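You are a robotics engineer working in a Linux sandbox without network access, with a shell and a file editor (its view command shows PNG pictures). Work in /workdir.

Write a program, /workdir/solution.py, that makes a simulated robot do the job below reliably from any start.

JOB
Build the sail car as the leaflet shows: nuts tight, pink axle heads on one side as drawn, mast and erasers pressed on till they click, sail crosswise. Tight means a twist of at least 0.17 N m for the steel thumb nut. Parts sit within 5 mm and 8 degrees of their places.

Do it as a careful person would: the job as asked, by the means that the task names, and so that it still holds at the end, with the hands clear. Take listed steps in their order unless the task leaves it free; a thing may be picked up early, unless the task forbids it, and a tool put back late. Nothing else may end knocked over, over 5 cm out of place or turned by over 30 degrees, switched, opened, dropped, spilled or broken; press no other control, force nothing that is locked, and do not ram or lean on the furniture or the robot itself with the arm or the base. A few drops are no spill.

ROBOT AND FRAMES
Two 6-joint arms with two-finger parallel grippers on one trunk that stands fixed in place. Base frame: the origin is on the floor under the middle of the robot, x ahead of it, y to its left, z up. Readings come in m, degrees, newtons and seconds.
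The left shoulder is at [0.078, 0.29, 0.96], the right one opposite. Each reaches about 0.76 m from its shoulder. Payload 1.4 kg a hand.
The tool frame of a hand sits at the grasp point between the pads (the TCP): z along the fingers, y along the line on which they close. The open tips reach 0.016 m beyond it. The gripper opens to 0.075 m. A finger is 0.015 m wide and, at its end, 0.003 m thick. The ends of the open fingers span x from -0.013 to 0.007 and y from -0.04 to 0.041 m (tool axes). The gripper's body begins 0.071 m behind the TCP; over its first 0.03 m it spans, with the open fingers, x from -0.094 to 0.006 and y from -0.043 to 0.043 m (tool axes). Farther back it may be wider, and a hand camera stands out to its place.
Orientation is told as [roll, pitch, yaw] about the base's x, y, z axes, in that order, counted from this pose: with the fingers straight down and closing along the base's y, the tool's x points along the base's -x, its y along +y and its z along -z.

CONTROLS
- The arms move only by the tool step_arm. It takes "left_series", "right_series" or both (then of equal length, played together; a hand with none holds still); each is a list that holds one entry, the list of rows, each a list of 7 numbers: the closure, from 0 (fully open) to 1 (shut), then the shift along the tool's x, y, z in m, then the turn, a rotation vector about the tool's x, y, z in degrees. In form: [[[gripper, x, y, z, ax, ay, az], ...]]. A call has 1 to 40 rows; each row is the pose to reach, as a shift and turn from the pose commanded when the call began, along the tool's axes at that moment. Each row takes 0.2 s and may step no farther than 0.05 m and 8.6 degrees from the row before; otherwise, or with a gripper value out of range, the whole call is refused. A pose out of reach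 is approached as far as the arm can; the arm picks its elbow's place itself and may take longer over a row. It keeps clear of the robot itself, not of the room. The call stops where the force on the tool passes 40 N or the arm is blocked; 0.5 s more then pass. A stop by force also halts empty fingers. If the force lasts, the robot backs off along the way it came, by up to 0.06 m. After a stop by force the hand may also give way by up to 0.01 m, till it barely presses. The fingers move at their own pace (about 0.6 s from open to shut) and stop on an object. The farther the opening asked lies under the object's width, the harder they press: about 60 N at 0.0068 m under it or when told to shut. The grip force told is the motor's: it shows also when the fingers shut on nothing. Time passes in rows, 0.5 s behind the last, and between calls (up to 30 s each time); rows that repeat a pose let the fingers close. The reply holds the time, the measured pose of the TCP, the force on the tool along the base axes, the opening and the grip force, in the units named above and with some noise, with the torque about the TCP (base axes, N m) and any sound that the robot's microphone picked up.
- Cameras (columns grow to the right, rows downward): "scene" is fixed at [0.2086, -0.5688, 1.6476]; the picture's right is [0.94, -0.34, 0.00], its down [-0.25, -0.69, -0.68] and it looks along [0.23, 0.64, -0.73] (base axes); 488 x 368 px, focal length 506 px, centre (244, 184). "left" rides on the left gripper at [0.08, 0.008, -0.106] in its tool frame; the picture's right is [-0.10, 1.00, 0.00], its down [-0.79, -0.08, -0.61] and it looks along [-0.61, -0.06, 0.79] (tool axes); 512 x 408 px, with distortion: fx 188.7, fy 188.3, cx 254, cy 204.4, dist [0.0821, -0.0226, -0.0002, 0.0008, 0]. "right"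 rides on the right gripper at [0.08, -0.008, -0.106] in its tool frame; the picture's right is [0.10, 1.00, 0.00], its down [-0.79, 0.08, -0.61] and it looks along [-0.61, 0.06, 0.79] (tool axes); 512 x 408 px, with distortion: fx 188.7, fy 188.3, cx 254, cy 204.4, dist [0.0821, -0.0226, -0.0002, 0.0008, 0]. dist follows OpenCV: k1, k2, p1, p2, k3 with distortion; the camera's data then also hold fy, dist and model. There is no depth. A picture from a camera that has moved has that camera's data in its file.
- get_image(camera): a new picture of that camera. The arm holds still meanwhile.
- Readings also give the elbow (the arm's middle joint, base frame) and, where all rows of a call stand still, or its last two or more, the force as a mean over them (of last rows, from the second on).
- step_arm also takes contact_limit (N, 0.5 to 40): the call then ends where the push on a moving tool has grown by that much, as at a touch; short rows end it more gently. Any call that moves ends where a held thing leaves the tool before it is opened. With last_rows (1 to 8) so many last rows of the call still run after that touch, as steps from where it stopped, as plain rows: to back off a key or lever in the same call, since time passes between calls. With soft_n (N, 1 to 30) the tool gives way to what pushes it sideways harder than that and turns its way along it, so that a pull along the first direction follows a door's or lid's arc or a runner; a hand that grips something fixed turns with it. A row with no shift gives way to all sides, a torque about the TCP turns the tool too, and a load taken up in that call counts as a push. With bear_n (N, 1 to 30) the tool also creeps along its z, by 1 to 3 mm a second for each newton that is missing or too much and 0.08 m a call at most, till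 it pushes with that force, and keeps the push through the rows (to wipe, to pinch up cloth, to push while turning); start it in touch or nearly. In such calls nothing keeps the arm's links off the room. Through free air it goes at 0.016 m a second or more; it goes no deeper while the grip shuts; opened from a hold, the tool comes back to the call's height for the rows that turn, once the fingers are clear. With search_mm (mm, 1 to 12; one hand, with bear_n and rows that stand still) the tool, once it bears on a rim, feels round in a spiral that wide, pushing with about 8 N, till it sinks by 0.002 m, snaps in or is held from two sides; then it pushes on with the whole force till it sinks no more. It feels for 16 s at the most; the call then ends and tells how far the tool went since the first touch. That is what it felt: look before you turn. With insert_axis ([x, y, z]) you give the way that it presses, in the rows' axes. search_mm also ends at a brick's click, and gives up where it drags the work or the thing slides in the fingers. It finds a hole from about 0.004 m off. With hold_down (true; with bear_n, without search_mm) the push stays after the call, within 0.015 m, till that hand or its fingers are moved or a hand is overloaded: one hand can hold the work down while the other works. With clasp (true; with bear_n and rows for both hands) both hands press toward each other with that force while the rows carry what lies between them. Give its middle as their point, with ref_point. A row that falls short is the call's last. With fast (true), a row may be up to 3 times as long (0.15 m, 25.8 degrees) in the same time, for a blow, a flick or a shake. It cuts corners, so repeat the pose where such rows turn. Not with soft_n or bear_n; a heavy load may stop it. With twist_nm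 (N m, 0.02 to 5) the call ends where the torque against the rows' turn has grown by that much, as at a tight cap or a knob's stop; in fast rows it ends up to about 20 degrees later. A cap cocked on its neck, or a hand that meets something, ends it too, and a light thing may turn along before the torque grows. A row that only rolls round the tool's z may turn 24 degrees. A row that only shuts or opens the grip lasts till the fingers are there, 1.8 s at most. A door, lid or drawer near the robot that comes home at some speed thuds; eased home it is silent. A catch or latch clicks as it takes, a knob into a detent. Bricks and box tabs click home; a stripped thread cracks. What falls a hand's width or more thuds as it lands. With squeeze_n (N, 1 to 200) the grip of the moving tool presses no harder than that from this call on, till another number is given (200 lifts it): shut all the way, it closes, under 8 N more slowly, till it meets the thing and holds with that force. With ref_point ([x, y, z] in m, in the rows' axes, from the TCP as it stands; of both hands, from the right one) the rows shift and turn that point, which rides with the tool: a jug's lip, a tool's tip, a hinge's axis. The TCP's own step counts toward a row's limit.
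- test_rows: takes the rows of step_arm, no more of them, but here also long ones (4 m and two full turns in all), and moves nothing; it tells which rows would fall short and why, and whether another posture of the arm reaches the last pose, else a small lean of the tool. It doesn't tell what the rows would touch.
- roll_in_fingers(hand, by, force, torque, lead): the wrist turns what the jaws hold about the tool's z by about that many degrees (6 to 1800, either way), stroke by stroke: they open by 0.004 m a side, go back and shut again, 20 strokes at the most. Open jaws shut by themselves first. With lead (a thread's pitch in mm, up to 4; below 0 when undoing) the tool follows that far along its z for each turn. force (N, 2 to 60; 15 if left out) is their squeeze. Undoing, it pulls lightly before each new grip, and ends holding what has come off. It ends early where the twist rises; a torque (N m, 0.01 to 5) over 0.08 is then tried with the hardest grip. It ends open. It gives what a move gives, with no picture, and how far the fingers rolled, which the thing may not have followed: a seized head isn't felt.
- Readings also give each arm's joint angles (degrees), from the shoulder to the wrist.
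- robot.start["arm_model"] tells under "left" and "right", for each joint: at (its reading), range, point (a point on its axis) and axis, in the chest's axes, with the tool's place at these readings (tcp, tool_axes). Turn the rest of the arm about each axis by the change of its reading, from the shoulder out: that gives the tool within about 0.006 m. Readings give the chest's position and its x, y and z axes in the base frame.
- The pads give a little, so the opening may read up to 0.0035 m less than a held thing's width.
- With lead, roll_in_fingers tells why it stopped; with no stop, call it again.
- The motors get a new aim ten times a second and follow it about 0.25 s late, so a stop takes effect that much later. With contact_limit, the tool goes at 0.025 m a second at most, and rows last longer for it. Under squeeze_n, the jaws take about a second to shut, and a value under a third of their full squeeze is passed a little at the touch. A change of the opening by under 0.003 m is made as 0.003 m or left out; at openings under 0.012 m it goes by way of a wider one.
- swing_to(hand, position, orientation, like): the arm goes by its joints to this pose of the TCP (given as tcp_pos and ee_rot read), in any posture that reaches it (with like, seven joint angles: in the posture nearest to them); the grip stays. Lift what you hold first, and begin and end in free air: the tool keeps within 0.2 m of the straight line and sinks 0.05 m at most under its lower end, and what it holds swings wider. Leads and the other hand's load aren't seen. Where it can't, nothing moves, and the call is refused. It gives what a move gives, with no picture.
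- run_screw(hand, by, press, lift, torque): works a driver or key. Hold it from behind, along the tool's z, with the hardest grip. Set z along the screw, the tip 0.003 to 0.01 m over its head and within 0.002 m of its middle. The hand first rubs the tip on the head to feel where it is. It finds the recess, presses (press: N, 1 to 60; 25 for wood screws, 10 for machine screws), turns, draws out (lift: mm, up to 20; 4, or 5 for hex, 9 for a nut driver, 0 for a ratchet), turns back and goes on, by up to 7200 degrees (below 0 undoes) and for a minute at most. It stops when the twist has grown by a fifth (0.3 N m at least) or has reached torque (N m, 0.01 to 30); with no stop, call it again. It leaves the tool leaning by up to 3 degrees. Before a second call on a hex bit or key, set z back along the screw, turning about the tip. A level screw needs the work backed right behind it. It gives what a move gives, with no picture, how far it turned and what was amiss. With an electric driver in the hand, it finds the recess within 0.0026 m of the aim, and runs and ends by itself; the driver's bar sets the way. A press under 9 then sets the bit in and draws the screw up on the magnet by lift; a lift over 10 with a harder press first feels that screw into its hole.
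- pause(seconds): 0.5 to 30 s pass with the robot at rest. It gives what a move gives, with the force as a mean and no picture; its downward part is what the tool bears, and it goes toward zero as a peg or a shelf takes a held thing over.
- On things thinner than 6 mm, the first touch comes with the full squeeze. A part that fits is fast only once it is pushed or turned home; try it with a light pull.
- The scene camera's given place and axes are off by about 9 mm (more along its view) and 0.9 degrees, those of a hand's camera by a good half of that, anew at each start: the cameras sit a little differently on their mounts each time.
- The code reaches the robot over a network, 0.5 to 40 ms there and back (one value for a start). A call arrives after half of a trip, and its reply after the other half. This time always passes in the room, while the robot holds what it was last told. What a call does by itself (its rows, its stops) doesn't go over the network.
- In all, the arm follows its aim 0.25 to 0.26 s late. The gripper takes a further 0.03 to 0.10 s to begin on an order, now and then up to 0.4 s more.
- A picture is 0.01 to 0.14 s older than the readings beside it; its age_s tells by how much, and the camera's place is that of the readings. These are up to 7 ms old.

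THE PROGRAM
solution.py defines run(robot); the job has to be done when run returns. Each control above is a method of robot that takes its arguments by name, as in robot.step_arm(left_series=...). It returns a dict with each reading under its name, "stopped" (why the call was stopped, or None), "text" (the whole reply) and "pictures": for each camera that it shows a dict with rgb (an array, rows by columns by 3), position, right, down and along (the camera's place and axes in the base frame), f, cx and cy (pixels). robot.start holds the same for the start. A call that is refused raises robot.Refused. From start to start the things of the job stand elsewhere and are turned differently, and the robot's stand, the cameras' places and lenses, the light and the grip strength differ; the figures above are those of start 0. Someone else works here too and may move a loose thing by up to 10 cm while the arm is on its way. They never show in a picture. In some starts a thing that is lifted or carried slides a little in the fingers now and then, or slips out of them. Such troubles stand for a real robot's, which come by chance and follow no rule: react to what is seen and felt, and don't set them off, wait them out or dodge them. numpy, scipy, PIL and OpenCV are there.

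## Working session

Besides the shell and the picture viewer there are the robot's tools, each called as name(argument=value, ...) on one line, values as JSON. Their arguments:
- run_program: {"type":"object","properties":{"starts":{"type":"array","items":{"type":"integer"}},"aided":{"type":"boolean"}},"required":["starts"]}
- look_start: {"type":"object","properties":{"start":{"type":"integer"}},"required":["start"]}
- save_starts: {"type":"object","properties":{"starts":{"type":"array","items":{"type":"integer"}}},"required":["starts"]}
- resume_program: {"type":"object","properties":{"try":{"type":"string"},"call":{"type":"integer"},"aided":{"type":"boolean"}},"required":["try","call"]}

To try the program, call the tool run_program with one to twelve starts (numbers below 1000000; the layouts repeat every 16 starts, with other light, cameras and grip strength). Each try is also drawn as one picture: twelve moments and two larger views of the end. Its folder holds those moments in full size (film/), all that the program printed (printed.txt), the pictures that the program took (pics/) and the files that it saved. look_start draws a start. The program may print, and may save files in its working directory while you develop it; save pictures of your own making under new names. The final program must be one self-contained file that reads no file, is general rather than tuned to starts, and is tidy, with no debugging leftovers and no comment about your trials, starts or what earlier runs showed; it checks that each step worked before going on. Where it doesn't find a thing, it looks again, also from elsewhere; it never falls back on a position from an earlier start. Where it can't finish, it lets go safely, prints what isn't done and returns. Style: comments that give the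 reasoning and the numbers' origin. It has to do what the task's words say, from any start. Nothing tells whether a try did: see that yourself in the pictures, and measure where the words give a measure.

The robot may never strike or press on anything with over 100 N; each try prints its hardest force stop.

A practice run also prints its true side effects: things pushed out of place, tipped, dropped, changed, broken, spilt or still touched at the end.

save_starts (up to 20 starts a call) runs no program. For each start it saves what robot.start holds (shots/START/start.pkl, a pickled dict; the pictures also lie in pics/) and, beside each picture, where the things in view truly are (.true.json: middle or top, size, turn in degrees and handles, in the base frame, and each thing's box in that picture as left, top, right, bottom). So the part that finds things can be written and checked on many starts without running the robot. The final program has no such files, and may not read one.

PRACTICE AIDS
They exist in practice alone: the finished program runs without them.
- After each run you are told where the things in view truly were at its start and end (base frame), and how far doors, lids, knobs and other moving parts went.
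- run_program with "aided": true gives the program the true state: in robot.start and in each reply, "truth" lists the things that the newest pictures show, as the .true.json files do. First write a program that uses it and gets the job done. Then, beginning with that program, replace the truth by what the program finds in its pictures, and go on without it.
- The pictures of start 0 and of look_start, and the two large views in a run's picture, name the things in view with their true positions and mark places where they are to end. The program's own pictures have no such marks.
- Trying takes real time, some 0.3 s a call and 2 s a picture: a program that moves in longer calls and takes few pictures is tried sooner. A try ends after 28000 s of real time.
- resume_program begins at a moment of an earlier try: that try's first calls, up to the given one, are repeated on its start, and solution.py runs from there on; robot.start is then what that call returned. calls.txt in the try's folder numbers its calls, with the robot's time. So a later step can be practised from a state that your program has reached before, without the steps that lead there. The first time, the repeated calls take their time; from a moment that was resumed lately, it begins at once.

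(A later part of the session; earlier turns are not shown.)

```bash
cd /workdir && cat src/a_head.py src/b_vision.py
```

```text
import copy
import itertools

import cv2
import numpy as np
from scipy.linalg import block_diag
from scipy.spatial import ConvexHull
from scipy.spatial.transform import Rotation

X, Y, Z = np.eye(3)


# ---------------------------------------------------------------------------------------------
# Poses: 4 x 4 matrices. Lengths are in mm and angles in degrees, except at the robot's calls.
# ---------------------------------------------------------------------------------------------

def unit(v):
    v = np.asarray(v, float)
    return v / np.maximum(np.linalg.norm(v, axis=-1, keepdims=True), 1e-12)


def turn(vector):
    """The rotation matrix of a rotation vector in degrees."""
    return cv2.Rodrigues(np.radians(np.asarray(vector, float)))[0]


def turn_of(R):
    """The rotation vector, in degrees, of a rotation matrix or a pose."""
    return Rotation.from_matrix(R[:3, :3]).as_rotvec(degrees=True)


def pose(p=(0, 0, 0), R=None):
    T = np.eye(4)
    T[:3, 3] = p
    if R is not None:
        T[:3, :3] = R
    return T


def inv(T):
    return pose(-T[:3, :3].T @ T[:3, 3], T[:3, :3].T)


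def apply(T, points):
    return np.asarray(points, float) @ T[:3, :3].T + T[:3, 3]


def nudge(step):
    """The pose of six numbers: a shift and a rotation vector."""
    return pose(step[:3], turn(step[3:]))


def offset(A, B):
    """The six numbers that lead from pose A to pose B, in A's axes."""
    D = inv(A) @ B
    return np.r_[D[:3, 3], turn_of(D)]


def shifted(T, shift):
    return pose(shift) @ T


def turned(T, vector, about):
    """T after a rotation about a point; vector and point are in the frame that T is given in."""
    R = turn(vector)
    return pose(about - R @ about, R) @ T


def angle(a, b):
    return np.degrees(np.arccos(np.clip(unit(a) @ unit(b), -1, 1)))


def swing(a, b):
    """The shortest rotation vector that takes direction a to direction b."""
    axis = np.cross(unit(a), unit(b))
    if np.linalg.norm(axis) < 1e-9:
        axis = np.cross(a, X if abs(unit(a)[0]) < 0.9 else Y)
    return unit(axis) * angle(a, b)


def along(p, direction):
    """A pose at p whose z axis has the given direction."""
    return pose(p, turn(swing(Z, direction)))


def rms(values):
    return float(np.sqrt(np.mean(np.square(values))))



def spread(*deviations):
    """The covariance of independent numbers with these standard deviations."""
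    return np.diag(np.square(deviations).astype(float))


def between(A, B, share):
    """The pose on the straight way from A to B."""
    return A @ nudge(share * offset(A, B))

# ---------------------------------------------------------------------------------------------
# Seeing: things are built of convex solids, and their edges are fitted to a picture's edges.
# ---------------------------------------------------------------------------------------------

STEP = 1.0          # mm between the points laid on a solid's edges
SPACING = 2.5       # px between those of them that are used in a picture
GAMMA = 2.2         # pixel values go with this root of the light
BEYOND = np.array([150.0, 160, 160])    # walls, floor and leaflet are all light and greyish


class Hull:
    """A convex solid with flat faces. paint is its colour on top and at the sides."""

    def __init__(self, corners, paint, seen=True):
        self.corners, self.paint, self.seen = np.array(corners, float), paint, seen
        self.middle = self.corners.mean(0)
        self.reach = np.linalg.norm(self.corners - self.middle, axis=1).max()
        self.hull = ConvexHull(self.corners)
        self.planes = np.unique(self.hull.equations.round(7), axis=0)

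    def edges(self):
        """Rows of: point, tangent, the normals of the two faces, running number."""
        rows, hull = [], self.hull
        for i, face in enumerate(hull.simplices):
            for k, j in enumerate(hull.neighbors[i]):
                n1, n2 = hull.equations[i, :3], hull.equations[j, :3]
                if j > i and n1 @ n2 < 0.99999:
                    a, b = self.corners[np.delete(face, k)]
                    n = max(1, round(np.linalg.norm(b - a) / STEP))
                    points = a + np.outer((np.arange(n) + 0.5) / n, b - a)
                    rows.append(np.c_[points, np.tile(np.r_[unit(b - a), n1, n2], (n, 1)), np.arange(n) - n // 2])
        return np.vstack(rows)

    def outline(self, eye):
        return np.zeros((0, 13))

    def wire(self):
        """Points on the edges, for telling how near other things come."""
        rows = self.edges()
        return np.vstack([self.corners, rows[rows[:, 12] % (4 if self.reach < 100 else 12) == 0, :3]])

    def cast(self, eye, rays):
        """How far each ray goes till it enters the solid, and the normal there."""
        rate = rays @ self.planes[:, :3].T
        rate[np.abs(rate) < 1e-12] = 1e-12
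        t = -(self.planes[:, :3] @ eye + self.planes[:, 3]) / rate
        entering = np.where(rate < 0, t, -np.inf)
        face, enter = entering.argmax(1), entering.max(1)
        hit = (enter > 0) & (enter < np.where(rate > 0, t, np.inf).min(1))
        return np.where(hit, enter, np.inf), self.planes[face, :3]

    def distance(self, points):
        return (points @ self.planes[:, :3].T + self.planes[:, 3]).max(1)


class Round:
    """A cylinder or cone from a to b with the radii r0 and r1."""

    def __init__(self, a, b, r0, r1, paint, seen=True):
        a, b = np.array(a, float), np.array(b, float)
        self.frame, self.length = along(a, b - a), np.linalg.norm(b - a)
        self.r0, self.slope, self.paint, self.seen = r0, (r1 - r0) / self.length, paint, seen
        self.middle, self.reach = (a + b) / 2, np.hypot(self.length / 2, max(r0, r1))

    def _rows(self, around, height, tangent, cap):
        out = np.c_[np.cos(around), np.sin(around), 0 * around]
        side = unit(out - self.slope * Z)
        points = out * (self.r0 + self.slope * height)[:, None] + np.outer(height, Z)
        R = self.frame[:3, :3].T
        other = np.tile(cap * Z, (len(out), 1)) if cap else -side
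        return np.c_[apply(self.frame, points), unit(tangent(out)) @ R, side @ R, other @ R,
                     np.arange(len(out)) - len(out) // 2]

    def edges(self):
        rows = []
        for height, cap in ((0, -1), (self.length, 1)):
            n = max(8, round(2 * np.pi * (self.r0 + self.slope * height) / STEP))
            rows.append(self._rows(np.arange(n) * 2 * np.pi / n, np.full(n, height), lambda o: np.cross(Z, o), cap))
        return np.vstack(rows)

    def outline(self, eye):
        """The two lines where the side turns away from the eye."""
        x, y, z = apply(inv(self.frame), eye)
        cosine = (self.r0 + self.slope * z) / max(np.hypot(x, y), 1e-9)
        n = round(self.length / STEP)
        if abs(cosine) >= 1 or n < 2:
            return np.zeros((0, 13))
        height = (np.arange(n) + 0.5) / n * self.length
        return np.vstack([self._rows(np.full(n, np.arctan2(y, x) + s * np.arccos(cosine)), height,
                                     lambda o: Z + self.slope * o, 0) for s in (-1, 1)])

    def wire(self):
        """Rings of points, for telling how near other things come."""
        around = np.linspace(0, 2 * np.pi, 8 if self.r0 < 9 else 16, endpoint=False)
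        heights = np.linspace(0, self.length, 2 + int(self.length / max(8, self.r0)))
        return apply(self.frame, [[(self.r0 + self.slope * h) * np.cos(a), (self.r0 + self.slope * h) * np.sin(a), h]
                                  for h in heights for a in around])

    def cast(self, eye, rays):
        o, d, k = apply(inv(self.frame), eye), rays @ self.frame[:3, :3], self.slope
        r = self.r0 + k * o[2]
        a = d[:, 0] ** 2 + d[:, 1] ** 2 - (k * d[:, 2]) ** 2
        b = d[:, 0] * o[0] + d[:, 1] * o[1] - k * r * d[:, 2]
        with np.errstate(all='ignore'):
            t = (-b - np.sqrt(b * b - a * (o[0] ** 2 + o[1] ** 2 - r * r))) / a
            height = o[2] + t * d[:, 2]
            t = np.where((t > 0) & (height >= 0) & (height <= self.length), t, np.inf)
            level = np.where(d[:, 2] > 0, 0, self.length)
            tc = (level - o[2]) / d[:, 2]
            cap = (tc > 0) & (tc < t) & (np.hypot(o[0] + tc * d[:, 0], o[1] + tc * d[:, 1]) <= self.r0 + k * level)
        t = np.where(cap, tc, t)
        side = unit(unit((o + d * np.minimum(t, 1e6)[:, None]) * [1, 1, 0]) - k * Z)
        return t, np.where(cap[:, None], -np.sign(d[:, 2:]) * Z, side) @ self.frame[:3, :3].T

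    def distance(self, points):
        x, y, z = apply(inv(self.frame), points).T
        return np.maximum(np.hypot(x, y) - self.r0 - self.slope * np.clip(z, 0, self.length),
                          np.maximum(-z, z - self.length))


def box(x, y, z, paint, seen=True):
    return Hull(list(itertools.product(x, y, z)), paint, seen)


def rod(z0, z1, r0, r1, paint, at=(0, 0), seen=True):
    return Round((*at, z0), (*at, z1), r0, r1, paint, seen)


class Thing:
    """Solids that move as one, and their pose T in the board's frame."""

    def __init__(self, name, solids, T=None):
        self.name, self.solids, self.T = name, solids, np.eye(4) if T is None else T
        self.middles = np.array([s.middle for s in solids])
        self.reaches = np.array([s.reach for s in solids])
        frames = [s.wire() for s in solids]
        self.wire = np.vstack(frames)
        self.lows, self.highs = np.array([f.min(0) for f in frames]), np.array([f.max(0) for f in frames])
        self.low, self.high = self.lows.min(0), self.highs.max(0)
        self.middle, self.reach = (self.low + self.high) / 2, np.linalg.norm(self.high - self.low) / 2
        self._edges = None

    @property
    def p(self):
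        return self.T[:3, 3]

    @property
    def axis(self):
        return self.T[:3, 2]

    def at(self, height):
        return self.p + height * self.axis

    def edges(self, eye):
        """The edge points that face the eye, in the thing's own frame, each with its solid's number."""
        def numbered(rows_of):
            rows = [(rows_of(s), i) for i, s in enumerate(self.solids) if s.seen]
            return np.vstack([np.zeros((0, 14))] + [np.c_[r, np.full(len(r), i)] for r, i in rows])
        if self._edges is None:
            self._edges = numbered(lambda s: s.edges())
        eye, E = apply(inv(self.T), eye), self._edges
        sight = eye - E[:, :3]
        facing = ((sight * E[:, 6:9]).sum(1) > 0) | ((sight * E[:, 9:12]).sum(1) > 0)
        return np.vstack([E[facing], numbered(lambda s: s.outline(eye))])

    @property
    def centre(self):
        return apply(self.T, self.middle)

    def distance(self, points, within):
        """The least distance of the points from the thing (below 0 inside it), capped at `within`."""
        points = (points - self.p) @ self.T[:3, :3]
        points = points[((points > self.low - within) & (points < self.high + within)).all(1)]
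        if not len(points):
            return within
        near = ((self.lows < points.max(0) + within) & (self.highs > points.min(0) - within)).all(1)
        return min([within] + [self.solids[i].distance(points).min() for i in np.flatnonzero(near)])


def clearance(these, those, within):
    """The least gap between two groups of things, capped at `within`. Convex solids can only meet with an edge."""
    centres, reaches = np.array([b.centre for b in those]).reshape(-1, 3), np.array([b.reach for b in those])
    gap = within
    for a in these:
        wire = apply(a.T, a.wire)
        for i in np.flatnonzero(np.linalg.norm(centres - a.centre, axis=1) < reaches + a.reach + within):
            b = those[i]
            gap = min(gap, b.distance(wire, within), a.distance(apply(b.T, b.wire), within))
            if gap < -3:
                return gap
    return gap


def render(things, eye, rays, skip=None):
    """For each unit ray: the distance to the first solid, its colour, and the thing's number."""
    far, colour, owner = np.full(len(rays), np.inf), np.tile(BEYOND, (len(rays), 1)), np.full(len(rays), -1)
    for n, thing in enumerate(things):
        o, d = apply(inv(thing.T), eye), rays @ thing.T[:3, :3]
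        to = thing.middles - o
        square = (to * to).sum(1) - thing.reaches ** 2
        near = (to @ d.T) > np.where(square > 0, np.sqrt(np.abs(square)), -np.inf)[:, None]
        if skip is not None:
            own = np.flatnonzero(skip[0] == n)
            near[skip[1][own], own] = False
        for k in np.flatnonzero(near.any(1)):
            i = np.flatnonzero(near[k])
            t, normal = thing.solids[k].cast(o, d[i])
            first = t < far[i]
            i = i[first]
            top, side = np.array(thing.solids[k].paint, float)
            up = np.clip(normal[first] @ thing.T[2, :3], -0.4, 1)
            far[i], colour[i], owner[i] = t[first], side * (top / side) ** up[:, None], n
    return far, colour, owner


def tone(rgb):
    """Logarithmic colours: their differences hardly depend on the light or the colour cast."""
    return np.log(rgb + 18.0)


def weigh(step):
    """Shadows change brightness, not hue: so brightness counts less in a colour step."""
    return step - 0.55 * step.mean(-1, keepdims=True)


class View:
    """A picture and the pose T of its camera (x right, y down, z along the view)."""

    def __init__(self, picture):
        self.rgb = np.asarray(picture['rgb'], np.float32)[..., :3]
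        self.size = np.array(self.rgb.shape[1::-1])
        self.f = np.array([picture['f'], picture.get('fy', picture['f'])], float)
        self.centre = np.array([picture['cx'], picture['cy']]) - 0.5     # pixel (0, 0) spans 0 to 1
        self.lens = np.r_[picture.get('dist', np.zeros(5)), np.zeros(5)][:5]
        u, _, v = np.linalg.svd(np.c_[picture['right'], picture['down'], picture['along']])
        self.T = pose(1000 * np.asarray(picture['position']), u @ v)
        self.light = cv2.GaussianBlur((self.rgb / 255) ** GAMMA, (0, 0), 0.7)
        self._slopes = {}

    def slopes(self, blur):
        """Each pixel's colour steps to the right and downward, in the picture blurred by so many px."""
        if blur not in self._slopes:
            tones = weigh(tone(cv2.GaussianBlur(self.rgb, (0, 0), blur)))
            self._slopes[blur] = np.dstack(np.gradient(tones, axis=(1, 0))).reshape(-1, 6) * np.float32(2.5 * blur)
        return self._slopes[blur]

    def pixels(self, points):
        """Pixels of points given in the camera's frame; far outside the picture if they aren't in view."""
        xy = points[..., :2] / np.maximum(points[..., 2:], 1e-6)
        r2 = (xy * xy).sum(-1)
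        outside, r2 = r2 > 3.2, np.minimum(r2, 3.2)
        k1, k2, p1, p2, k3 = self.lens
        x, y = xy[..., 0], xy[..., 1]
        gain = 1 + r2 * (k1 + r2 * (k2 + r2 * k3))
        xy = np.stack([x * gain + 2 * p1 * x * y + p2 * (r2 + 2 * x * x),
                       y * gain + 2 * p2 * x * y + p1 * (r2 + 2 * y * y)], -1)
        return np.where(outside[..., None], -1e4, xy * self.f + self.centre)

    def project(self, points):
        return self.pixels(apply(inv(self.T), points))

    def rays(self, pixels):
        K = np.array([[self.f[0], 0, self.centre[0]], [0, self.f[1], self.centre[1]], [0, 0, 1]])
        xy = cv2.undistortPoints(np.asarray(pixels, float).reshape(-1, 1, 2), K, self.lens)[:, 0]
        return unit(np.c_[xy, np.ones(len(xy))]) @ self.T[:3, :3].T

    def inside(self, pixels, margin=3):
        return np.all((pixels >= margin) & (pixels <= self.size - 1 - margin), axis=-1)

    def sample(self, pixels, image=None):
        """The light (or another image) at a table (rows by columns by 2) of pixels."""
        return cv2.remap(self.light if image is None else image, pixels.astype(np.float32), None,
                         cv2.INTER_CUBIC, borderMode=cv2.BORDER_REPLICATE)


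def edges_of(view, things, wanted, spacing=SPACING):
    """The edges of `wanted` that the view should show, with all `things` in the way or behind them."""
    eye, rows = view.T[:3, 3], [np.zeros((0, 9))]
    for n, thing in enumerate(things):
        if thing in wanted:
            E = thing.edges(eye)
            points, tangents = apply(thing.T, E[:, :3]), E[:, 3:6] @ thing.T[:3, :3].T
            px = view.project(points)
            run = view.project(points + 0.1 * STEP * tangents) - px
            stride = np.maximum(1, np.round(0.1 * spacing / np.maximum(np.linalg.norm(run, axis=1), 1e-3)))
            keep = view.inside(px) & (E[:, 12] % stride == 0) & (stride < 4 * spacing)
            rows.append(np.c_[points, px, unit(run[:, ::-1] * [1, -1]), np.full(len(E), n), E[:, 13]][keep])
    rows = np.vstack(rows)
    if len(rows):
        sight = rows[:, :3] - eye
        far = render(things, eye, unit(sight), rows[:, 7:].T.astype(int))[0]
        rows = rows[far > np.linalg.norm(sight, axis=1) - 0.3]
    step, plain = np.zeros((0, 3)), np.zeros(0)
    if len(rows):
        across = rows[:, None, 3:5] + np.array([-2.4, -0.5, 0.5, 2.4])[:, None] * rows[:, None, 5:7]
        steps = weigh(np.diff(tone(render(things, eye, view.rays(across))[1]).reshape(-1, 4, 3), axis=1))
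        step, sizes = steps[:, 1], np.linalg.norm(steps, axis=2)
        # An edge with another one close beside it is blurred into it and so counts less.
        plain = 1 / (1 + (3 * (sizes[:, 0] + sizes[:, 2]) / np.maximum(sizes[:, 1], 1e-3)) ** 2)
    keep = np.linalg.norm(step, axis=1) > 0.12
    rows = rows[keep]
    return Edges(view, rows[:, :3], rows[:, 5:7], step[keep], plain[keep], rows[:, 7].astype(int))


class Edges:
    """Points on edges, with the edge's normal in the picture and the colour step along that normal."""

    def __init__(self, view, points, normal, step, plain, source=None):
        self.view, self.points, self.normal, self.step, self.plain = view, points, normal, step, plain
        self.source = source

    def __len__(self):
        return len(self.points)

    def every(self, n):
        return Edges(self.view, self.points[::n], self.normal[::n], self.step[::n], self.plain[::n], self.source[::n])

    def search(self, px, reach):
        """Looks across each edge within `reach` px: the best place, and how well it fits (0 to 1)."""
        s = np.arange(-reach - 1.5, reach + 1.51, 0.5)
        line = px[:, None] + s[:, None] * self.normal[:, None]
        side = (self.normal[:, ::-1] * [1, -1])[:, None]
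        colours = np.maximum(sum(self.view.sample(line + k * side) for k in (-1, 0, 1)) / 3, 0)
        tones, size = tone(255 * colours ** (1 / GAMMA)), np.linalg.norm(self.step, axis=1)
        step = weigh(tones[:, 4:] - tones[:, :-4])
        match = (step * unit(self.step)[:, None]).sum(2)
        likeness = np.clip(match / np.maximum(np.linalg.norm(step, axis=2), 1e-6), 0, 1)
        fit = np.clip(match / (0.3 * size[:, None] + 0.03), 0, 1) * likeness ** 2
        # The lens blurs light, not pixel values: so the place itself is taken from the light.
        i = np.arange(len(px))
        peaks = (match[:, 1:-1] >= match[:, :-2]) & (match[:, 1:-1] > match[:, 2:])
        best = (peaks * fit[:, 1:-1] * np.exp(-0.5 * (s[3:-3] / reach) ** 2) * (2 + np.tanh(match[:, 1:-1]))).argmax(1) + 1
        plain = colours[:, 4:] - colours[:, :-4]
        slope = (plain * unit(plain[i, best])[:, None]).sum(2)
        top = best
        for _ in range(2):
            top = np.clip(top + np.stack([slope[i, top + k] for k in (-1, 0, 1)]).argmax(0) - 1, 1, slope.shape[1] - 2)
        a, b, c = slope[i, top - 1], slope[i, top], slope[i, top + 1]
        fine = 0.5 * (a - c) / np.minimum(a - 2 * b + c, -1e-9)
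        good = peaks[i, best - 1] & (np.abs(fine) <= 0.6) & self.view.inside(px)
        return px + (s[top + 2] + 0.5 * np.clip(fine, -1, 1))[:, None] * self.normal, fit[i, best] * good

    def agreement(self, px, blur):
        """For many guesses of the points' pixels (guesses by points by 2): how well the picture agrees."""
        slopes, size = self.view.slopes(blur), np.linalg.norm(self.step, axis=1)
        wanted = ((self.normal[:, :, None] * unit(self.step)[:, None]).reshape(-1, 6)).astype(np.float32)
        scores = []
        for part in np.array_split(px, max(1, px.size // 400000)):
            at = np.clip(np.rint(part).astype(int), 0, self.view.size - 1)
            found = slopes[at[..., 1] * self.view.size[0] + at[..., 0]]
            match = np.einsum('gpk,pk->gp', found, wanted)
            likeness = np.clip(match / (np.sqrt(np.einsum('gpk,gpk->gp', found, found)) + 1e-6), 0, 1)
            scores.append((np.clip(match / (0.5 * size + 0.05), 0, 1) * likeness ** 2 * self.view.inside(part, 0)).mean(1))
        return np.concatenate(scores)


def settle(pixels_of, sets, information, reaches, start=None):
    """
    Fits a few numbers to edges. pixels_of(numbers) gives the pixels of each set's points; `information`
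    (an inverse covariance) holds the numbers near 0. Returns them, their covariance, and for each point
    whether its edge was found where the fit puts it.
    """
    n = len(information)
    x = np.zeros(n) if start is None else np.array(start, float)
    normal, plain = np.vstack([e.normal for e in sets]), np.concatenate([e.plain for e in sets])
    for reach in reaches:
        px = pixels_of(x)
        found, fit = (np.concatenate(a) for a in zip(*[e.search(p, reach) for e, p in zip(sets, px)]))
        px = np.vstack(px)
        J = np.stack([((np.vstack(pixels_of(x + 0.01 * d)) - px) * normal).sum(1) / 0.01 for d in np.eye(n)], 1)
        fit = fit * (np.abs(J).max(1) < 1e3)
        gap, dx = ((found - px) * normal).sum(1), np.zeros(n)
        for scale in np.geomspace(reach / 1.5, max(0.45, reach / 6), 6):
            # Neighbouring points err alike, so each counts as if it were good to 1 px only.
            weight = fit * (0.15 + 0.85 * plain) / (1 + ((gap - J @ dx) / scale) ** 2) ** (1 if reach > 3 else 1.5)
            H = J.T @ (J * weight[:, None]) + information
            dx = np.linalg.solve(H, J.T @ (gap * weight) - information @ x)
        x = x + dx
    return x, np.linalg.inv(H), (fit > 0.3) & (np.abs(gap - J @ dx) < 1.0)



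def guess(sets, pixels_of, doubt):
    """
    A rough start for settle: draws many shifts and turns from the covariance `doubt`, keeps those that
    agree best with the pictures, and draws again round them. pixels_of(shifts, rotations) gives the pixels.
    """
    random, middle = np.random.default_rng(0), np.zeros(6)
    for _ in range(4):
        draws = random.multivariate_normal(middle, 1.5 * doubt, 700, method='eigh')
        draws[0] = middle
        pixels = pixels_of(draws[:, :3], Rotation.from_rotvec(draws[:, 3:], degrees=True).as_matrix())
        spread = max(np.median(np.linalg.norm(px[:50] - px[0], axis=2)) for px in pixels)
        if spread < 1.5:
            break
        blur = 4 if spread > 12 else 2.5 if spread > 5 else 1.5
        best = np.argsort(-sum(len(e) * e.agreement(px, blur) for e, px in zip(sets, pixels)))[:8]
        middle, doubt = draws[best[0]], 0.5 * np.cov(draws[best].T) + 0.06 * doubt
    return middle


class Fit:
    """
    Moves cameras and loose things till the things' edges lie on those in the pictures. `loose` gives for
    each view or thing that may move a frame and the covariance of its shift and turn in that frame.
    `riders` tells which things move along with which view. Only the `wanted` things' edges are used.
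    """

    def __init__(self, views, things, wanted, loose, riders):
        self.views, self.things, self.wanted, self.loose, self.riders = views, things, wanted, loose, riders
        self.movers = list(loose)
        self.homes = {m: m.T for m in self.movers + list(riders)}
        self.x = np.zeros(6 * len(loose))
        for mover in self.movers:
            self.roughly(mover)
        information = block_diag(*[np.linalg.inv(doubt) for _, doubt in loose.values()])
        for spacing, reaches in ((5, (5, 3)), (SPACING, (3, 2, 1.5))):
            self.sets = [edges_of(view, things, wanted, spacing) for view in views]
            self.sets = [e for e in self.sets if len(e)]
            self.doubts, self.hits = np.linalg.inv(information), np.zeros(0, bool)
            if self.sets:
                self.x, self.doubts, self.hits = settle(self.projector(), self.sets, information, reaches, self.x)
            self.move(self.x)

    def block(self, mover):
        return slice(6 * self.movers.index(mover), 6 * self.movers.index(mover) + 6)

    def move(self, x):
        steps = {m: frame @ nudge(x[self.block(m)]) @ inv(frame) for m, (frame, _) in self.loose.items()}
        for m, home in self.homes.items():
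            m.T = steps.get(self.riders.get(m), np.eye(4)) @ steps.get(m, np.eye(4)) @ home

    def projector(self):
        groups = [[(thing, e.source == n, apply(inv(thing.T), e.points[e.source == n]))
                   for n, thing in enumerate(self.things) if thing in self.homes and (e.source == n).any()]
                  for e in self.sets]

        def pixels_of(x):
            self.move(x)
            pixels = []
            for edges, group in zip(self.sets, groups):
                points = edges.points.copy()
                for thing, own, local in group:
                    points[own] = apply(thing.T, local)
                pixels.append(edges.view.project(points))
            return pixels
        return pixels_of

    def roughly(self, mover):
        """Searches for one mover alone, where it may be farther off than settle reaches."""
        frame, doubt = self.loose[mover]
        if np.sqrt(np.trace(doubt[:3, :3])) + 2 * np.sqrt(np.trace(doubt[3:, 3:])) < 4.5:
            return
        camera = mover in self.views
        if camera:
            sets = [edges_of(mover, self.things, [t for t in self.wanted if t not in self.riders], 9)]
        else:
            sets = [edges_of(view, self.things, [mover], 4) for view in self.views]
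        sets = [e.every(1 + len(e) // 200) for e in sets if len(e) > 5]
        frame = mover.T @ inv(self.homes[mover]) @ frame

        def pixels_of(shifts, turns):
            local = [apply(inv(frame), e.points) for e in sets]
            moved = [(p - shifts[:, None]) @ turns if camera else p @ turns.swapaxes(1, 2) + shifts[:, None] for p in local]
            return [e.view.project(apply(frame, p)) for e, p in zip(sets, moved)]
        if sets:
            self.x[self.block(mover)] = guess(sets, pixels_of, doubt)
            self.move(self.x)

    def doubt(self, mover):
        return self.doubts[self.block(mover), self.block(mover)]

    def share(self, things, view=None):
        """Which share of these things' edges was found; a handful of points counts for little."""
        if not self.sets:
            return 0.0
        numbers = [n for n, thing in enumerate(self.things) if thing in things]
        weight = np.concatenate([e.plain * np.isin(e.source, numbers) * (view in (None, e.view)) for e in self.sets])
        return float(weight @ self.hits / (weight.sum() + 3))
```

```bash
cd /workdir && cat src/c_kin.py src/d_kit.py
```

```text
# ---------------------------------------------------------------------------------------------
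# An arm's geometry, as robot.start["arm_model"] gives it. side is +1 (left) or -1 (right).
# ---------------------------------------------------------------------------------------------

ROOT = np.array([60.0, 300.0, 0.0])     # the left arm's first joint, from the chest
SHOULDER, UPPER, FORE, WRIST, HAND = 20.0, 264.0, 252.24, 74.0, 166.5      # the links' lengths
BEND = 13.76                            # the elbow's reading when the arm is straight
ASIDE = 44.0                            # the TCP lies this far off the roll axis, along the tool's x
LOWEST = np.array([-148.0, -88, 2, -88, 2, -118])
HIGHEST = np.array([173.0, 118, 175, 88, 178, 118])
DOWN = np.diag([-1.0, 1.0, -1.0])       # the tool's axes at roll, pitch, yaw = 0


def spin(axis, degrees):
    """Rotation matrices about x, y or z (axis 0, 1 or 2) for one angle or many."""
    a, i, j = np.radians(degrees), (axis + 1) % 3, (axis + 2) % 3
    R = np.zeros(np.shape(a) + (3, 3))
    R[..., axis, axis] = 1
    R[..., i, i] = R[..., j, j] = np.cos(a)
    R[..., j, i], R[..., i, j] = np.sin(a), -np.sin(a)
    return R


def chain(q, side):
    """For six joint angles: a point on each joint's axis, those axes, and the tool's pose from the chest."""
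    A = spin(2, -side * q[0])
    upper, fore, B = A @ spin(1, [q[1], q[1] + q[2] - BEND, q[1] + q[2] + q[3]])
    C = B @ spin(0, -side * (q[4] - 90))
    R = C @ spin(2, -side * q[5])
    points = np.cumsum([ROOT * [1, side, 1], SHOULDER * A[:, 0], UPPER * upper[:, 2], FORE * fore[:, 2],
                        WRIST * B[:, 2], HAND * C[:, 2]], axis=0)
    axes = np.array([-side * Z, A[:, 1], A[:, 1], A[:, 1], -side * B[:, 0], -side * C[:, 2]])
    return points, axes, pose(points[5] + ASIDE * R[:, 0], R)


def jacobian(q, side, at=(0, 0, 0)):
    """How a point of the tool shifts and turns (chest's axes) for each degree of each joint."""
    points, axes, T = chain(q, side)
    return np.vstack([np.radians(np.cross(axes, apply(T, at) - points)).T, axes.T])


def solve_joints(T, side):
    """The joint angles for one tool pose or many (from the chest), and the reach to spare in mm."""
    R = T[..., :3, :3]
    w = T[..., :3, 3] - HAND * R[..., 2] - ASIDE * R[..., 0] - ROOT * [1, side, 1]
    bearing = np.degrees(np.arctan2(w[..., 1], w[..., 0]))
    M = spin(2, -bearing) @ R
    pitch = np.degrees(np.arctan2(M[..., 0, 2], M[..., 2, 2])) % 360
    lean = -np.degrees(np.arcsin(np.clip(M[..., 1, 2], -1, 1)))
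    N = spin(0, -lean) @ spin(1, -pitch) @ M
    roll = np.degrees(np.arctan2(N[..., 1, 0], N[..., 0, 0]))
    out = np.hypot(w[..., 0], w[..., 1]) - SHOULDER - WRIST * np.sin(np.radians(pitch))
    up = w[..., 2] - WRIST * np.cos(np.radians(pitch))
    span = np.hypot(out, up)
    bend = np.arccos(np.clip((span ** 2 - UPPER ** 2 - FORE ** 2) / (2 * UPPER * FORE), -1, 1))
    shoulder = np.degrees(np.arctan2(out, up) - np.arctan2(FORE * np.sin(bend), UPPER + FORE * np.cos(bend)))
    elbow = np.degrees(bend) + BEND
    q = np.stack([-side * bearing, shoulder, elbow, pitch - shoulder - elbow, 90 - side * lean, -side * roll], -1)
    return q, UPPER + FORE - span


# ---------------------------------------------------------------------------------------------
# The kit. Its sizes were measured in close-up pictures. The board's frame has its origin in the
# middle of the board's top, x toward the car's nose, y to the car's left and z up.
# ---------------------------------------------------------------------------------------------

# Colours as they look on a face that points up and on one that points sideways.
SLATE, TABLE = ((85, 115, 135), (70, 60, 45)), ((175, 175, 135), (105, 105, 80))
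PLY, GROOVE = ((190, 190, 155), (65, 60, 40)), ((120, 120, 100), (70, 65, 45))
WOOD, CORK = ((140, 115, 80), (65, 50, 30)), ((130, 115, 80), (85, 75, 50))
STEEL, HOLE = ((170, 180, 190), (100, 110, 120)), ((35, 35, 30), (30, 30, 25))
TYRE, BLUE = ((170, 185, 165), (105, 120, 105)), ((30, 60, 140), (20, 40, 95))
GREEN, YELLOW = ((55, 160, 95), (25, 90, 45)), ((185, 175, 55), (130, 120, 30))
PINK, CEDAR = ((185, 130, 185), (130, 85, 130)), ((185, 175, 130), (140, 125, 90))
PURPLE, WHITE = ((100, 60, 160), (65, 35, 110)), ((195, 210, 215), (125, 135, 135))
RED, ORANGE = ((160, 50, 50), (115, 35, 35)), ((205, 125, 45), (140, 80, 25))
GREY = ((55, 62, 66), (35, 40, 40))

TABLE_TOP = -11.0           # the board is 11 mm thick
BOARD_HEIGHT = 751.0        # of its top, over the floor
CHASSIS_TOP, DECK_TOP, STUD_TOP = 32.0, 40.0, 52.0
STUD_X, AXLE_X, MAST_X = 28.0, 58.0, 102.5
WHEEL_Y, WHEEL_RADIUS, HUB_HALF = 47.5, 25.5, 10.8
AXLE_LENGTH, HEAD_LENGTH, MAST_LENGTH, COLLAR_TOP = 159.0, 14.0, 162.0, 60.0
NUT_HEIGHT, ERASER_LENGTH, SAIL_HEIGHT = 14.0, 37.0, 75.0
WHEEL_STORES = ((0, 190), (0, 270), (-25, -190), (-25, -270))
HUB_STORES = ((50, -190), (50, -270))
AXLE_STORES = (-120, 120)


def fence(x, y, half_x, half_y, bar, height):
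    """Four low bars round a part's place."""
    x0, x1, y0, y1, z = x - half_x, x + half_x, y - half_y, y + half_y, (0, height)
    return [box((x0, x0 + bar), (y0, y1), z, WOOD), box((x1 - bar, x1), (y0, y1), z, WOOD),
            box((x0 + bar, x1 - bar), (y0, y0 + bar), z, WOOD), box((x0 + bar, x1 - bar), (y1 - bar, y1), z, WOOD)]


def make_board():
    """The board with its label, the chassis' cradle, and the holders of the other parts."""
    solids = [box((-150, 150), (-350, 350), (TABLE_TOP, 0), SLATE), box((-145, -131), (-60, 60), (0, 0.2), WHITE),
              box((-97.6, -85.7), (-24, 24), (0, 22), WOOD), box((121, 132.6), (-24, 24), (0, 22), WOOD),
              box((-85.7, 121), (-24, 24), (0, 14), WOOD), box((107.3, 132.7), (-182.7, -157.3), (0, 22), WOOD),
              rod(0, 7.4, 4.7, 4.7, WOOD, (125, 105))]
    for s in (-1, 1):
        solids.append(box((-25.8, 25.8), (s * 35.8, s * 45.4), (0, 26), WOOD))
        solids.append(box((-145, -85), (-255 + s * 46, -255 + s * 53.7), (0, 8), WOOD))
        for x in (-AXLE_X, AXLE_X):
            solids += fence(x, s * WHEEL_Y, 22, 11.7, 3.3, 5.8)
    for x, y in WHEEL_STORES:
        solids += fence(x, y, 22, 12, 3.1, 5.8)
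    for x, y in HUB_STORES:
        solids += fence(x, y, 12, 23.1, 3.2, 3.2)
    for x, y in itertools.product(AXLE_STORES, (205, 285)):
        for x0, x1, top in ((-14, -5.6, 16.7), (-5.6, 5.6, 12), (5.6, 14, 16.7)):
            solids.append(box((x + x0, x + x1), (y - 3.8, y + 3.8), (0, top), WOOD))
    return Thing('board', solids)


def make_table():
    """The table round the board, and the room taken by the leaflet that leans back behind the board."""
    leaflet = [(x + 0.75 * (z - TABLE_TOP), y, z) for x in (180, 230) for y in (-400, 400) for z in (TABLE_TOP, 260)]
    return Thing('table', [box((-195, 400), (-480, 480), (TABLE_TOP - 25, TABLE_TOP), TABLE, False),
                           Hull(leaflet, (BEYOND, BEYOND), False)])


def make_chassis():
    width, height, a, b = (-35, 35), (14.5, CHASSIS_TOP), AXLE_X - 5.8, AXLE_X + 5.8
    solids = [box(x, width, height, PLY) for x in ((-85, -b), (-a, a), (b, 85))]
    solids += [box((85, 120), (-20, 20), height, PLY), rod(31, CHASSIS_TOP + 0.05, 5.75, 5.75, HOLE, (MAST_X, 0))]
    for s in (-1, 1):
        solids += [box((s * a, s * b), width, (14.5, 21), GROOVE), rod(CHASSIS_TOP, STUD_TOP, 3, 3, STEEL, (s * STUD_X, 0))]
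    return Thing('chassis', solids)


def spins(step, flips=False):
    """Turns about a part's own z, so many degrees apart; with `flips` also with that axis reversed."""
    turns = [pose(R=spin(2, a)) for a in np.arange(0, 360, step)]
    return np.array(turns + [pose(R=spin(0, 180)) @ T for T in turns if flips])


def grasp(point, pitch, depth, frame=np.eye(3)):
    """
    A tool pose in a part's frame. The fingers close along the frame's y and come down its z, pitched about
    y. The part's `point` lies between the pads, `depth` from their tips and in the middle of their width.
    """
    R = frame @ spin(1, -pitch) @ DOWN
    return pose(point - R @ [1 - 0.3 * max(depth - 6, 0), 0, TIP - depth], R)


class Part(Thing):
    """
    A loose part. likes: the poses in which it looks the same. grasps: rows of (tool pose, width between the
    pads, cost). squeeze: in N. rests: how it can lie on a flat top. way_out: the lift that frees it.
    """

    def __init__(self, name, solids, T, likes, grasps, squeeze, rests, way_out=20.0):
        super().__init__(name, solids, T)
        self.likes, self.squeeze, self.rests, self.way_out = likes, squeeze, rests, way_out
        self.grasps, self.widths, self.costs = (np.array(column) for column in zip(*grasps))
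        self.round = len(likes) > 4
        self.known = self.stored = T is not None


def make_deck():
    solids = [box((-80, 80), (-28, 28), (-4, 4), GREEN)]
    solids += [rod(-4.05, 4.05, 4.3, 4.3, HOLE, (x, 0)) for x in (-STUD_X, STUD_X)]
    grasps = [(grasp(0 * Z, pitch, depth), 56, abs(depth - 3) / 2)
              for pitch in range(-45, 46, 5) for depth in (0, 1, 2, 3)]
    return Part('deck', solids, pose((-115, -255, 12), spin(2, 90)), spins(180, True), grasps, 25, [pose(4 * Z)])


def make_nut():
    half = NUT_HEIGHT / 2
    solids = [rod(-half, half, 11.85, 11.85, STEEL), rod(-half - 0.05, half + 0.05, 3.5, 3.5, HOLE)]
    grasps = [(grasp(0 * Z, pitch, depth), 23.5, (5 - depth) / 2) for pitch in range(-60, 61, 5) for depth in (1, 2, 3, 4)]
    return Part('nut', solids, None, spins(10, True), grasps, 20, [pose(half * Z), along(11.7 * Z, X)])


def make_wheel(x, y):
    solids = [rod(-5.9, 5.9, WHEEL_RADIUS, WHEEL_RADIUS, TYRE), rod(-6, 6, 24.7, 24.7, BLUE),
              rod(-HUB_HALF, HUB_HALF, 9.3, 9.3, CORK), rod(-HUB_HALF - 0.05, HUB_HALF + 0.05, 6.3, 6.3, HOLE)]
    # By the faces, between the rim and the hub; a wheel that has fallen over only by the tyre.
    grasps = [(grasp(19 * Y, pitch, 5, spin(0, -90)), 12, (pitch / 30) ** 2) for pitch in range(-40, 41, 10)]
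    grasps += [(grasp(0 * Z, pitch, 4), 51, 6) for pitch in range(-60, 61, 10)]
    rests = [along(WHEEL_RADIUS * Z, X), pose(12.8 * Z, spin(1, 16))]
    return Part('wheel', solids, along((x, y, WHEEL_RADIUS), Y), spins(10, True), grasps, 20, rests)


def pencil(start, length, radius, paint):
    """A pencil's shaft from `start` on, its sharpened cone and its lead."""
    return [rod(start, length - 15, radius, radius, paint), rod(length - 15, length - 4.4, radius, 2.3, CEDAR),
            rod(length - 4.4, length, 2.3, 0.8, HOLE if paint is YELLOW else paint)]


def make_axle(x):
    solids = [rod(0, HEAD_LENGTH, 8.3, 8.3, PINK)] + pencil(HEAD_LENGTH, AXLE_LENGTH, 4.85, YELLOW)
    # By the head, so that it can be pushed all the way in.
    grasps = [(grasp(height * Z, pitch, depth), 16.5, abs(height - 7) / 2 + (8 - depth) / 3)
              for pitch in range(-170, 171, 10) if abs(pitch) > 40 for height in (5, 7) for depth in (5, 8)]
    return Part('axle', solids, along((x, 318.5, 17.1), -Y), spins(10), grasps, 30, [along(8.3 * Z, (1, 0, -0.025))])


def make_eraser(name, paint, T):
    """A cap eraser: its opening lies at the origin, and z runs to its closed end."""
    solids = [rod(0, 28.5, 8.3, 8.3, paint), rod(28.5, ERASER_LENGTH, 8.3, 3.8, paint), rod(-0.05, 1, 6.6, 6.6, HOLE)]
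    grasps = [(grasp(height * Z, pitch, depth), 16.5, abs(height - 20) / 4 + (6 - depth) / 2)
              for pitch in range(-150, 151, 10) for height in (16, 20) for depth in (4, 6)]
    return Part(name, solids, T, spins(10), grasps, 25, [along(8.3 * Z, X)])


def make_mast():
    solids = pencil(0, MAST_LENGTH, 5.35, PURPLE) + [rod(COLLAR_TOP - 5, COLLAR_TOP, 7.6, 7.6, TYRE)]
    # The lower the grasp, the less a slant in the fingers moves the foot.
    grasps = [(grasp(height * Z, pitch, 12), 10, height / 30)
              for pitch in range(-130, 131, 10) for height in range(40, 131, 10) if abs(height - COLLAR_TOP) > 15]
    return Part('mast', solids, pose((120, -170, 0)), spins(10), grasps, 40, [along(5.3 * Z, (1, 0, 0.04))], 35)


def make_sail():
    height = (0, SAIL_HEIGHT)
    solids = [box((-0.9, 0.9), (-45.6, 45.6), height, WHITE), rod(*height, 7.2, 7.2, WHITE),
              rod(-0.05, SAIL_HEIGHT + 0.05, 5.6, 5.6, HOLE)]
    solids += [box((-1, 1), (s * 18.8, s * 34.3), height, RED) for s in (-1, 1)]
    # By the tube, a finger on either side of the card, which lets them close up to 30 degrees askew.
    grasps = [(grasp(level * Z, pitch, 7, spin(2, 90 + skew)), 14.5, (skew / 20) ** 2)
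              for pitch in range(-100, 101, 10) for skew in range(-30, 31, 10) for level in (62, 69)]
    return Part('sail', solids, pose((120, -275, 0)), spins(180), grasps, 10, [along(7.2 * Z, X) @ pose(R=spin(1, 0))])


# ---------------------------------------------------------------------------------------------
# A hand's shape, in the tool frame of the left one; the right one is its mirror image in y.
# ---------------------------------------------------------------------------------------------

TIP = 15.5          # the fingertips reach this far beyond the TCP
FULL_GAP = 75.0

# The fingers' outline as the hand's camera sees it: the finger's side (0: the rail), and the corners.
OUTLINE = ((-1, ((7.25, -1.66, 11.77), (7.43, -6.22, -14.96), (7.77, -23.03, -56.2), (6.3, -24.52, -63.27), (-40, -24.09, -63.42))),
           (-1, ((-53.45, -1.75, -41.74), (-18.3, 0, -0.18), (-5.13, 0, 14.53), (6.95, 0, 13.65))),
           (1, ((-41.98, 25.21, -69.89), (3.92, 24.64, -70.3), (7.11, 22.29, -51.8), (7.73, 6.48, -15.38), (6.21, 2.38, 13.69))),
           (1, ((3.01, 0, 14.53), (-5.62, 0, 14.79), (-18.73, 0, 0.04), (-49.49, 1.84, -36.65))),
           (1, ((7.16, -12.2, -65.35), (6.92, -31.99, -65.25))),
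           (0, ((-0.68, -1.3, -71.55), (-0.47, -19.4, -71.66))))


def make_finger(outward):
    """A thin wedge at the tip and a thick one behind it; the pad lies in the plane y = 0."""
    waist = [(7.5, 0, -15), (7.5, 6.5, -15), (-31, 0, -15), (-31, 3, -15)]
    tip = [(x, y, TIP) for x in (7.2, -5.2) for y in (0, 2.4)]
    root = [(7.5, 23, -54), (7, 25, -70), (7, 0, -70), (-42, 25, -70), (-78, 0, -70), (-78, 3, -70)]
    heel = [(x, y, z) for x, z in ((-55, -44), (-55, -70), (-96, -70), (-96, -62)) for y in (0, 8)]
    return Thing('finger', [Hull(np.array(corners) * [1, outward, 1], GREY, False)
                            for corners in (waist + tip, waist + root, heel)])


def make_palm(side):
    """The gripper's body, its motor, and the camera on its stick."""
    camera = list(itertools.product((-18, 18), (-17, 17), (-32, 2))) @ spin(1, 37.5)
    return Thing('palm', [box((-94, 7), (-47, 47), (-101, -69), GREY, False),
                          rod(-150, -101, 36, 36, GREY, (-ASIDE, 0), False),
                          Round((-15, 0, -135), (85, 8 * side, -126), 7, 7, GREY, False),
                          Hull(camera + [80, 8 * side, -106], GREY, False)])


def make_link(length, radius):
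    return Thing('link', [rod(-radius, length + radius, radius, radius, (BEYOND, BEYOND), seen=False)])
```

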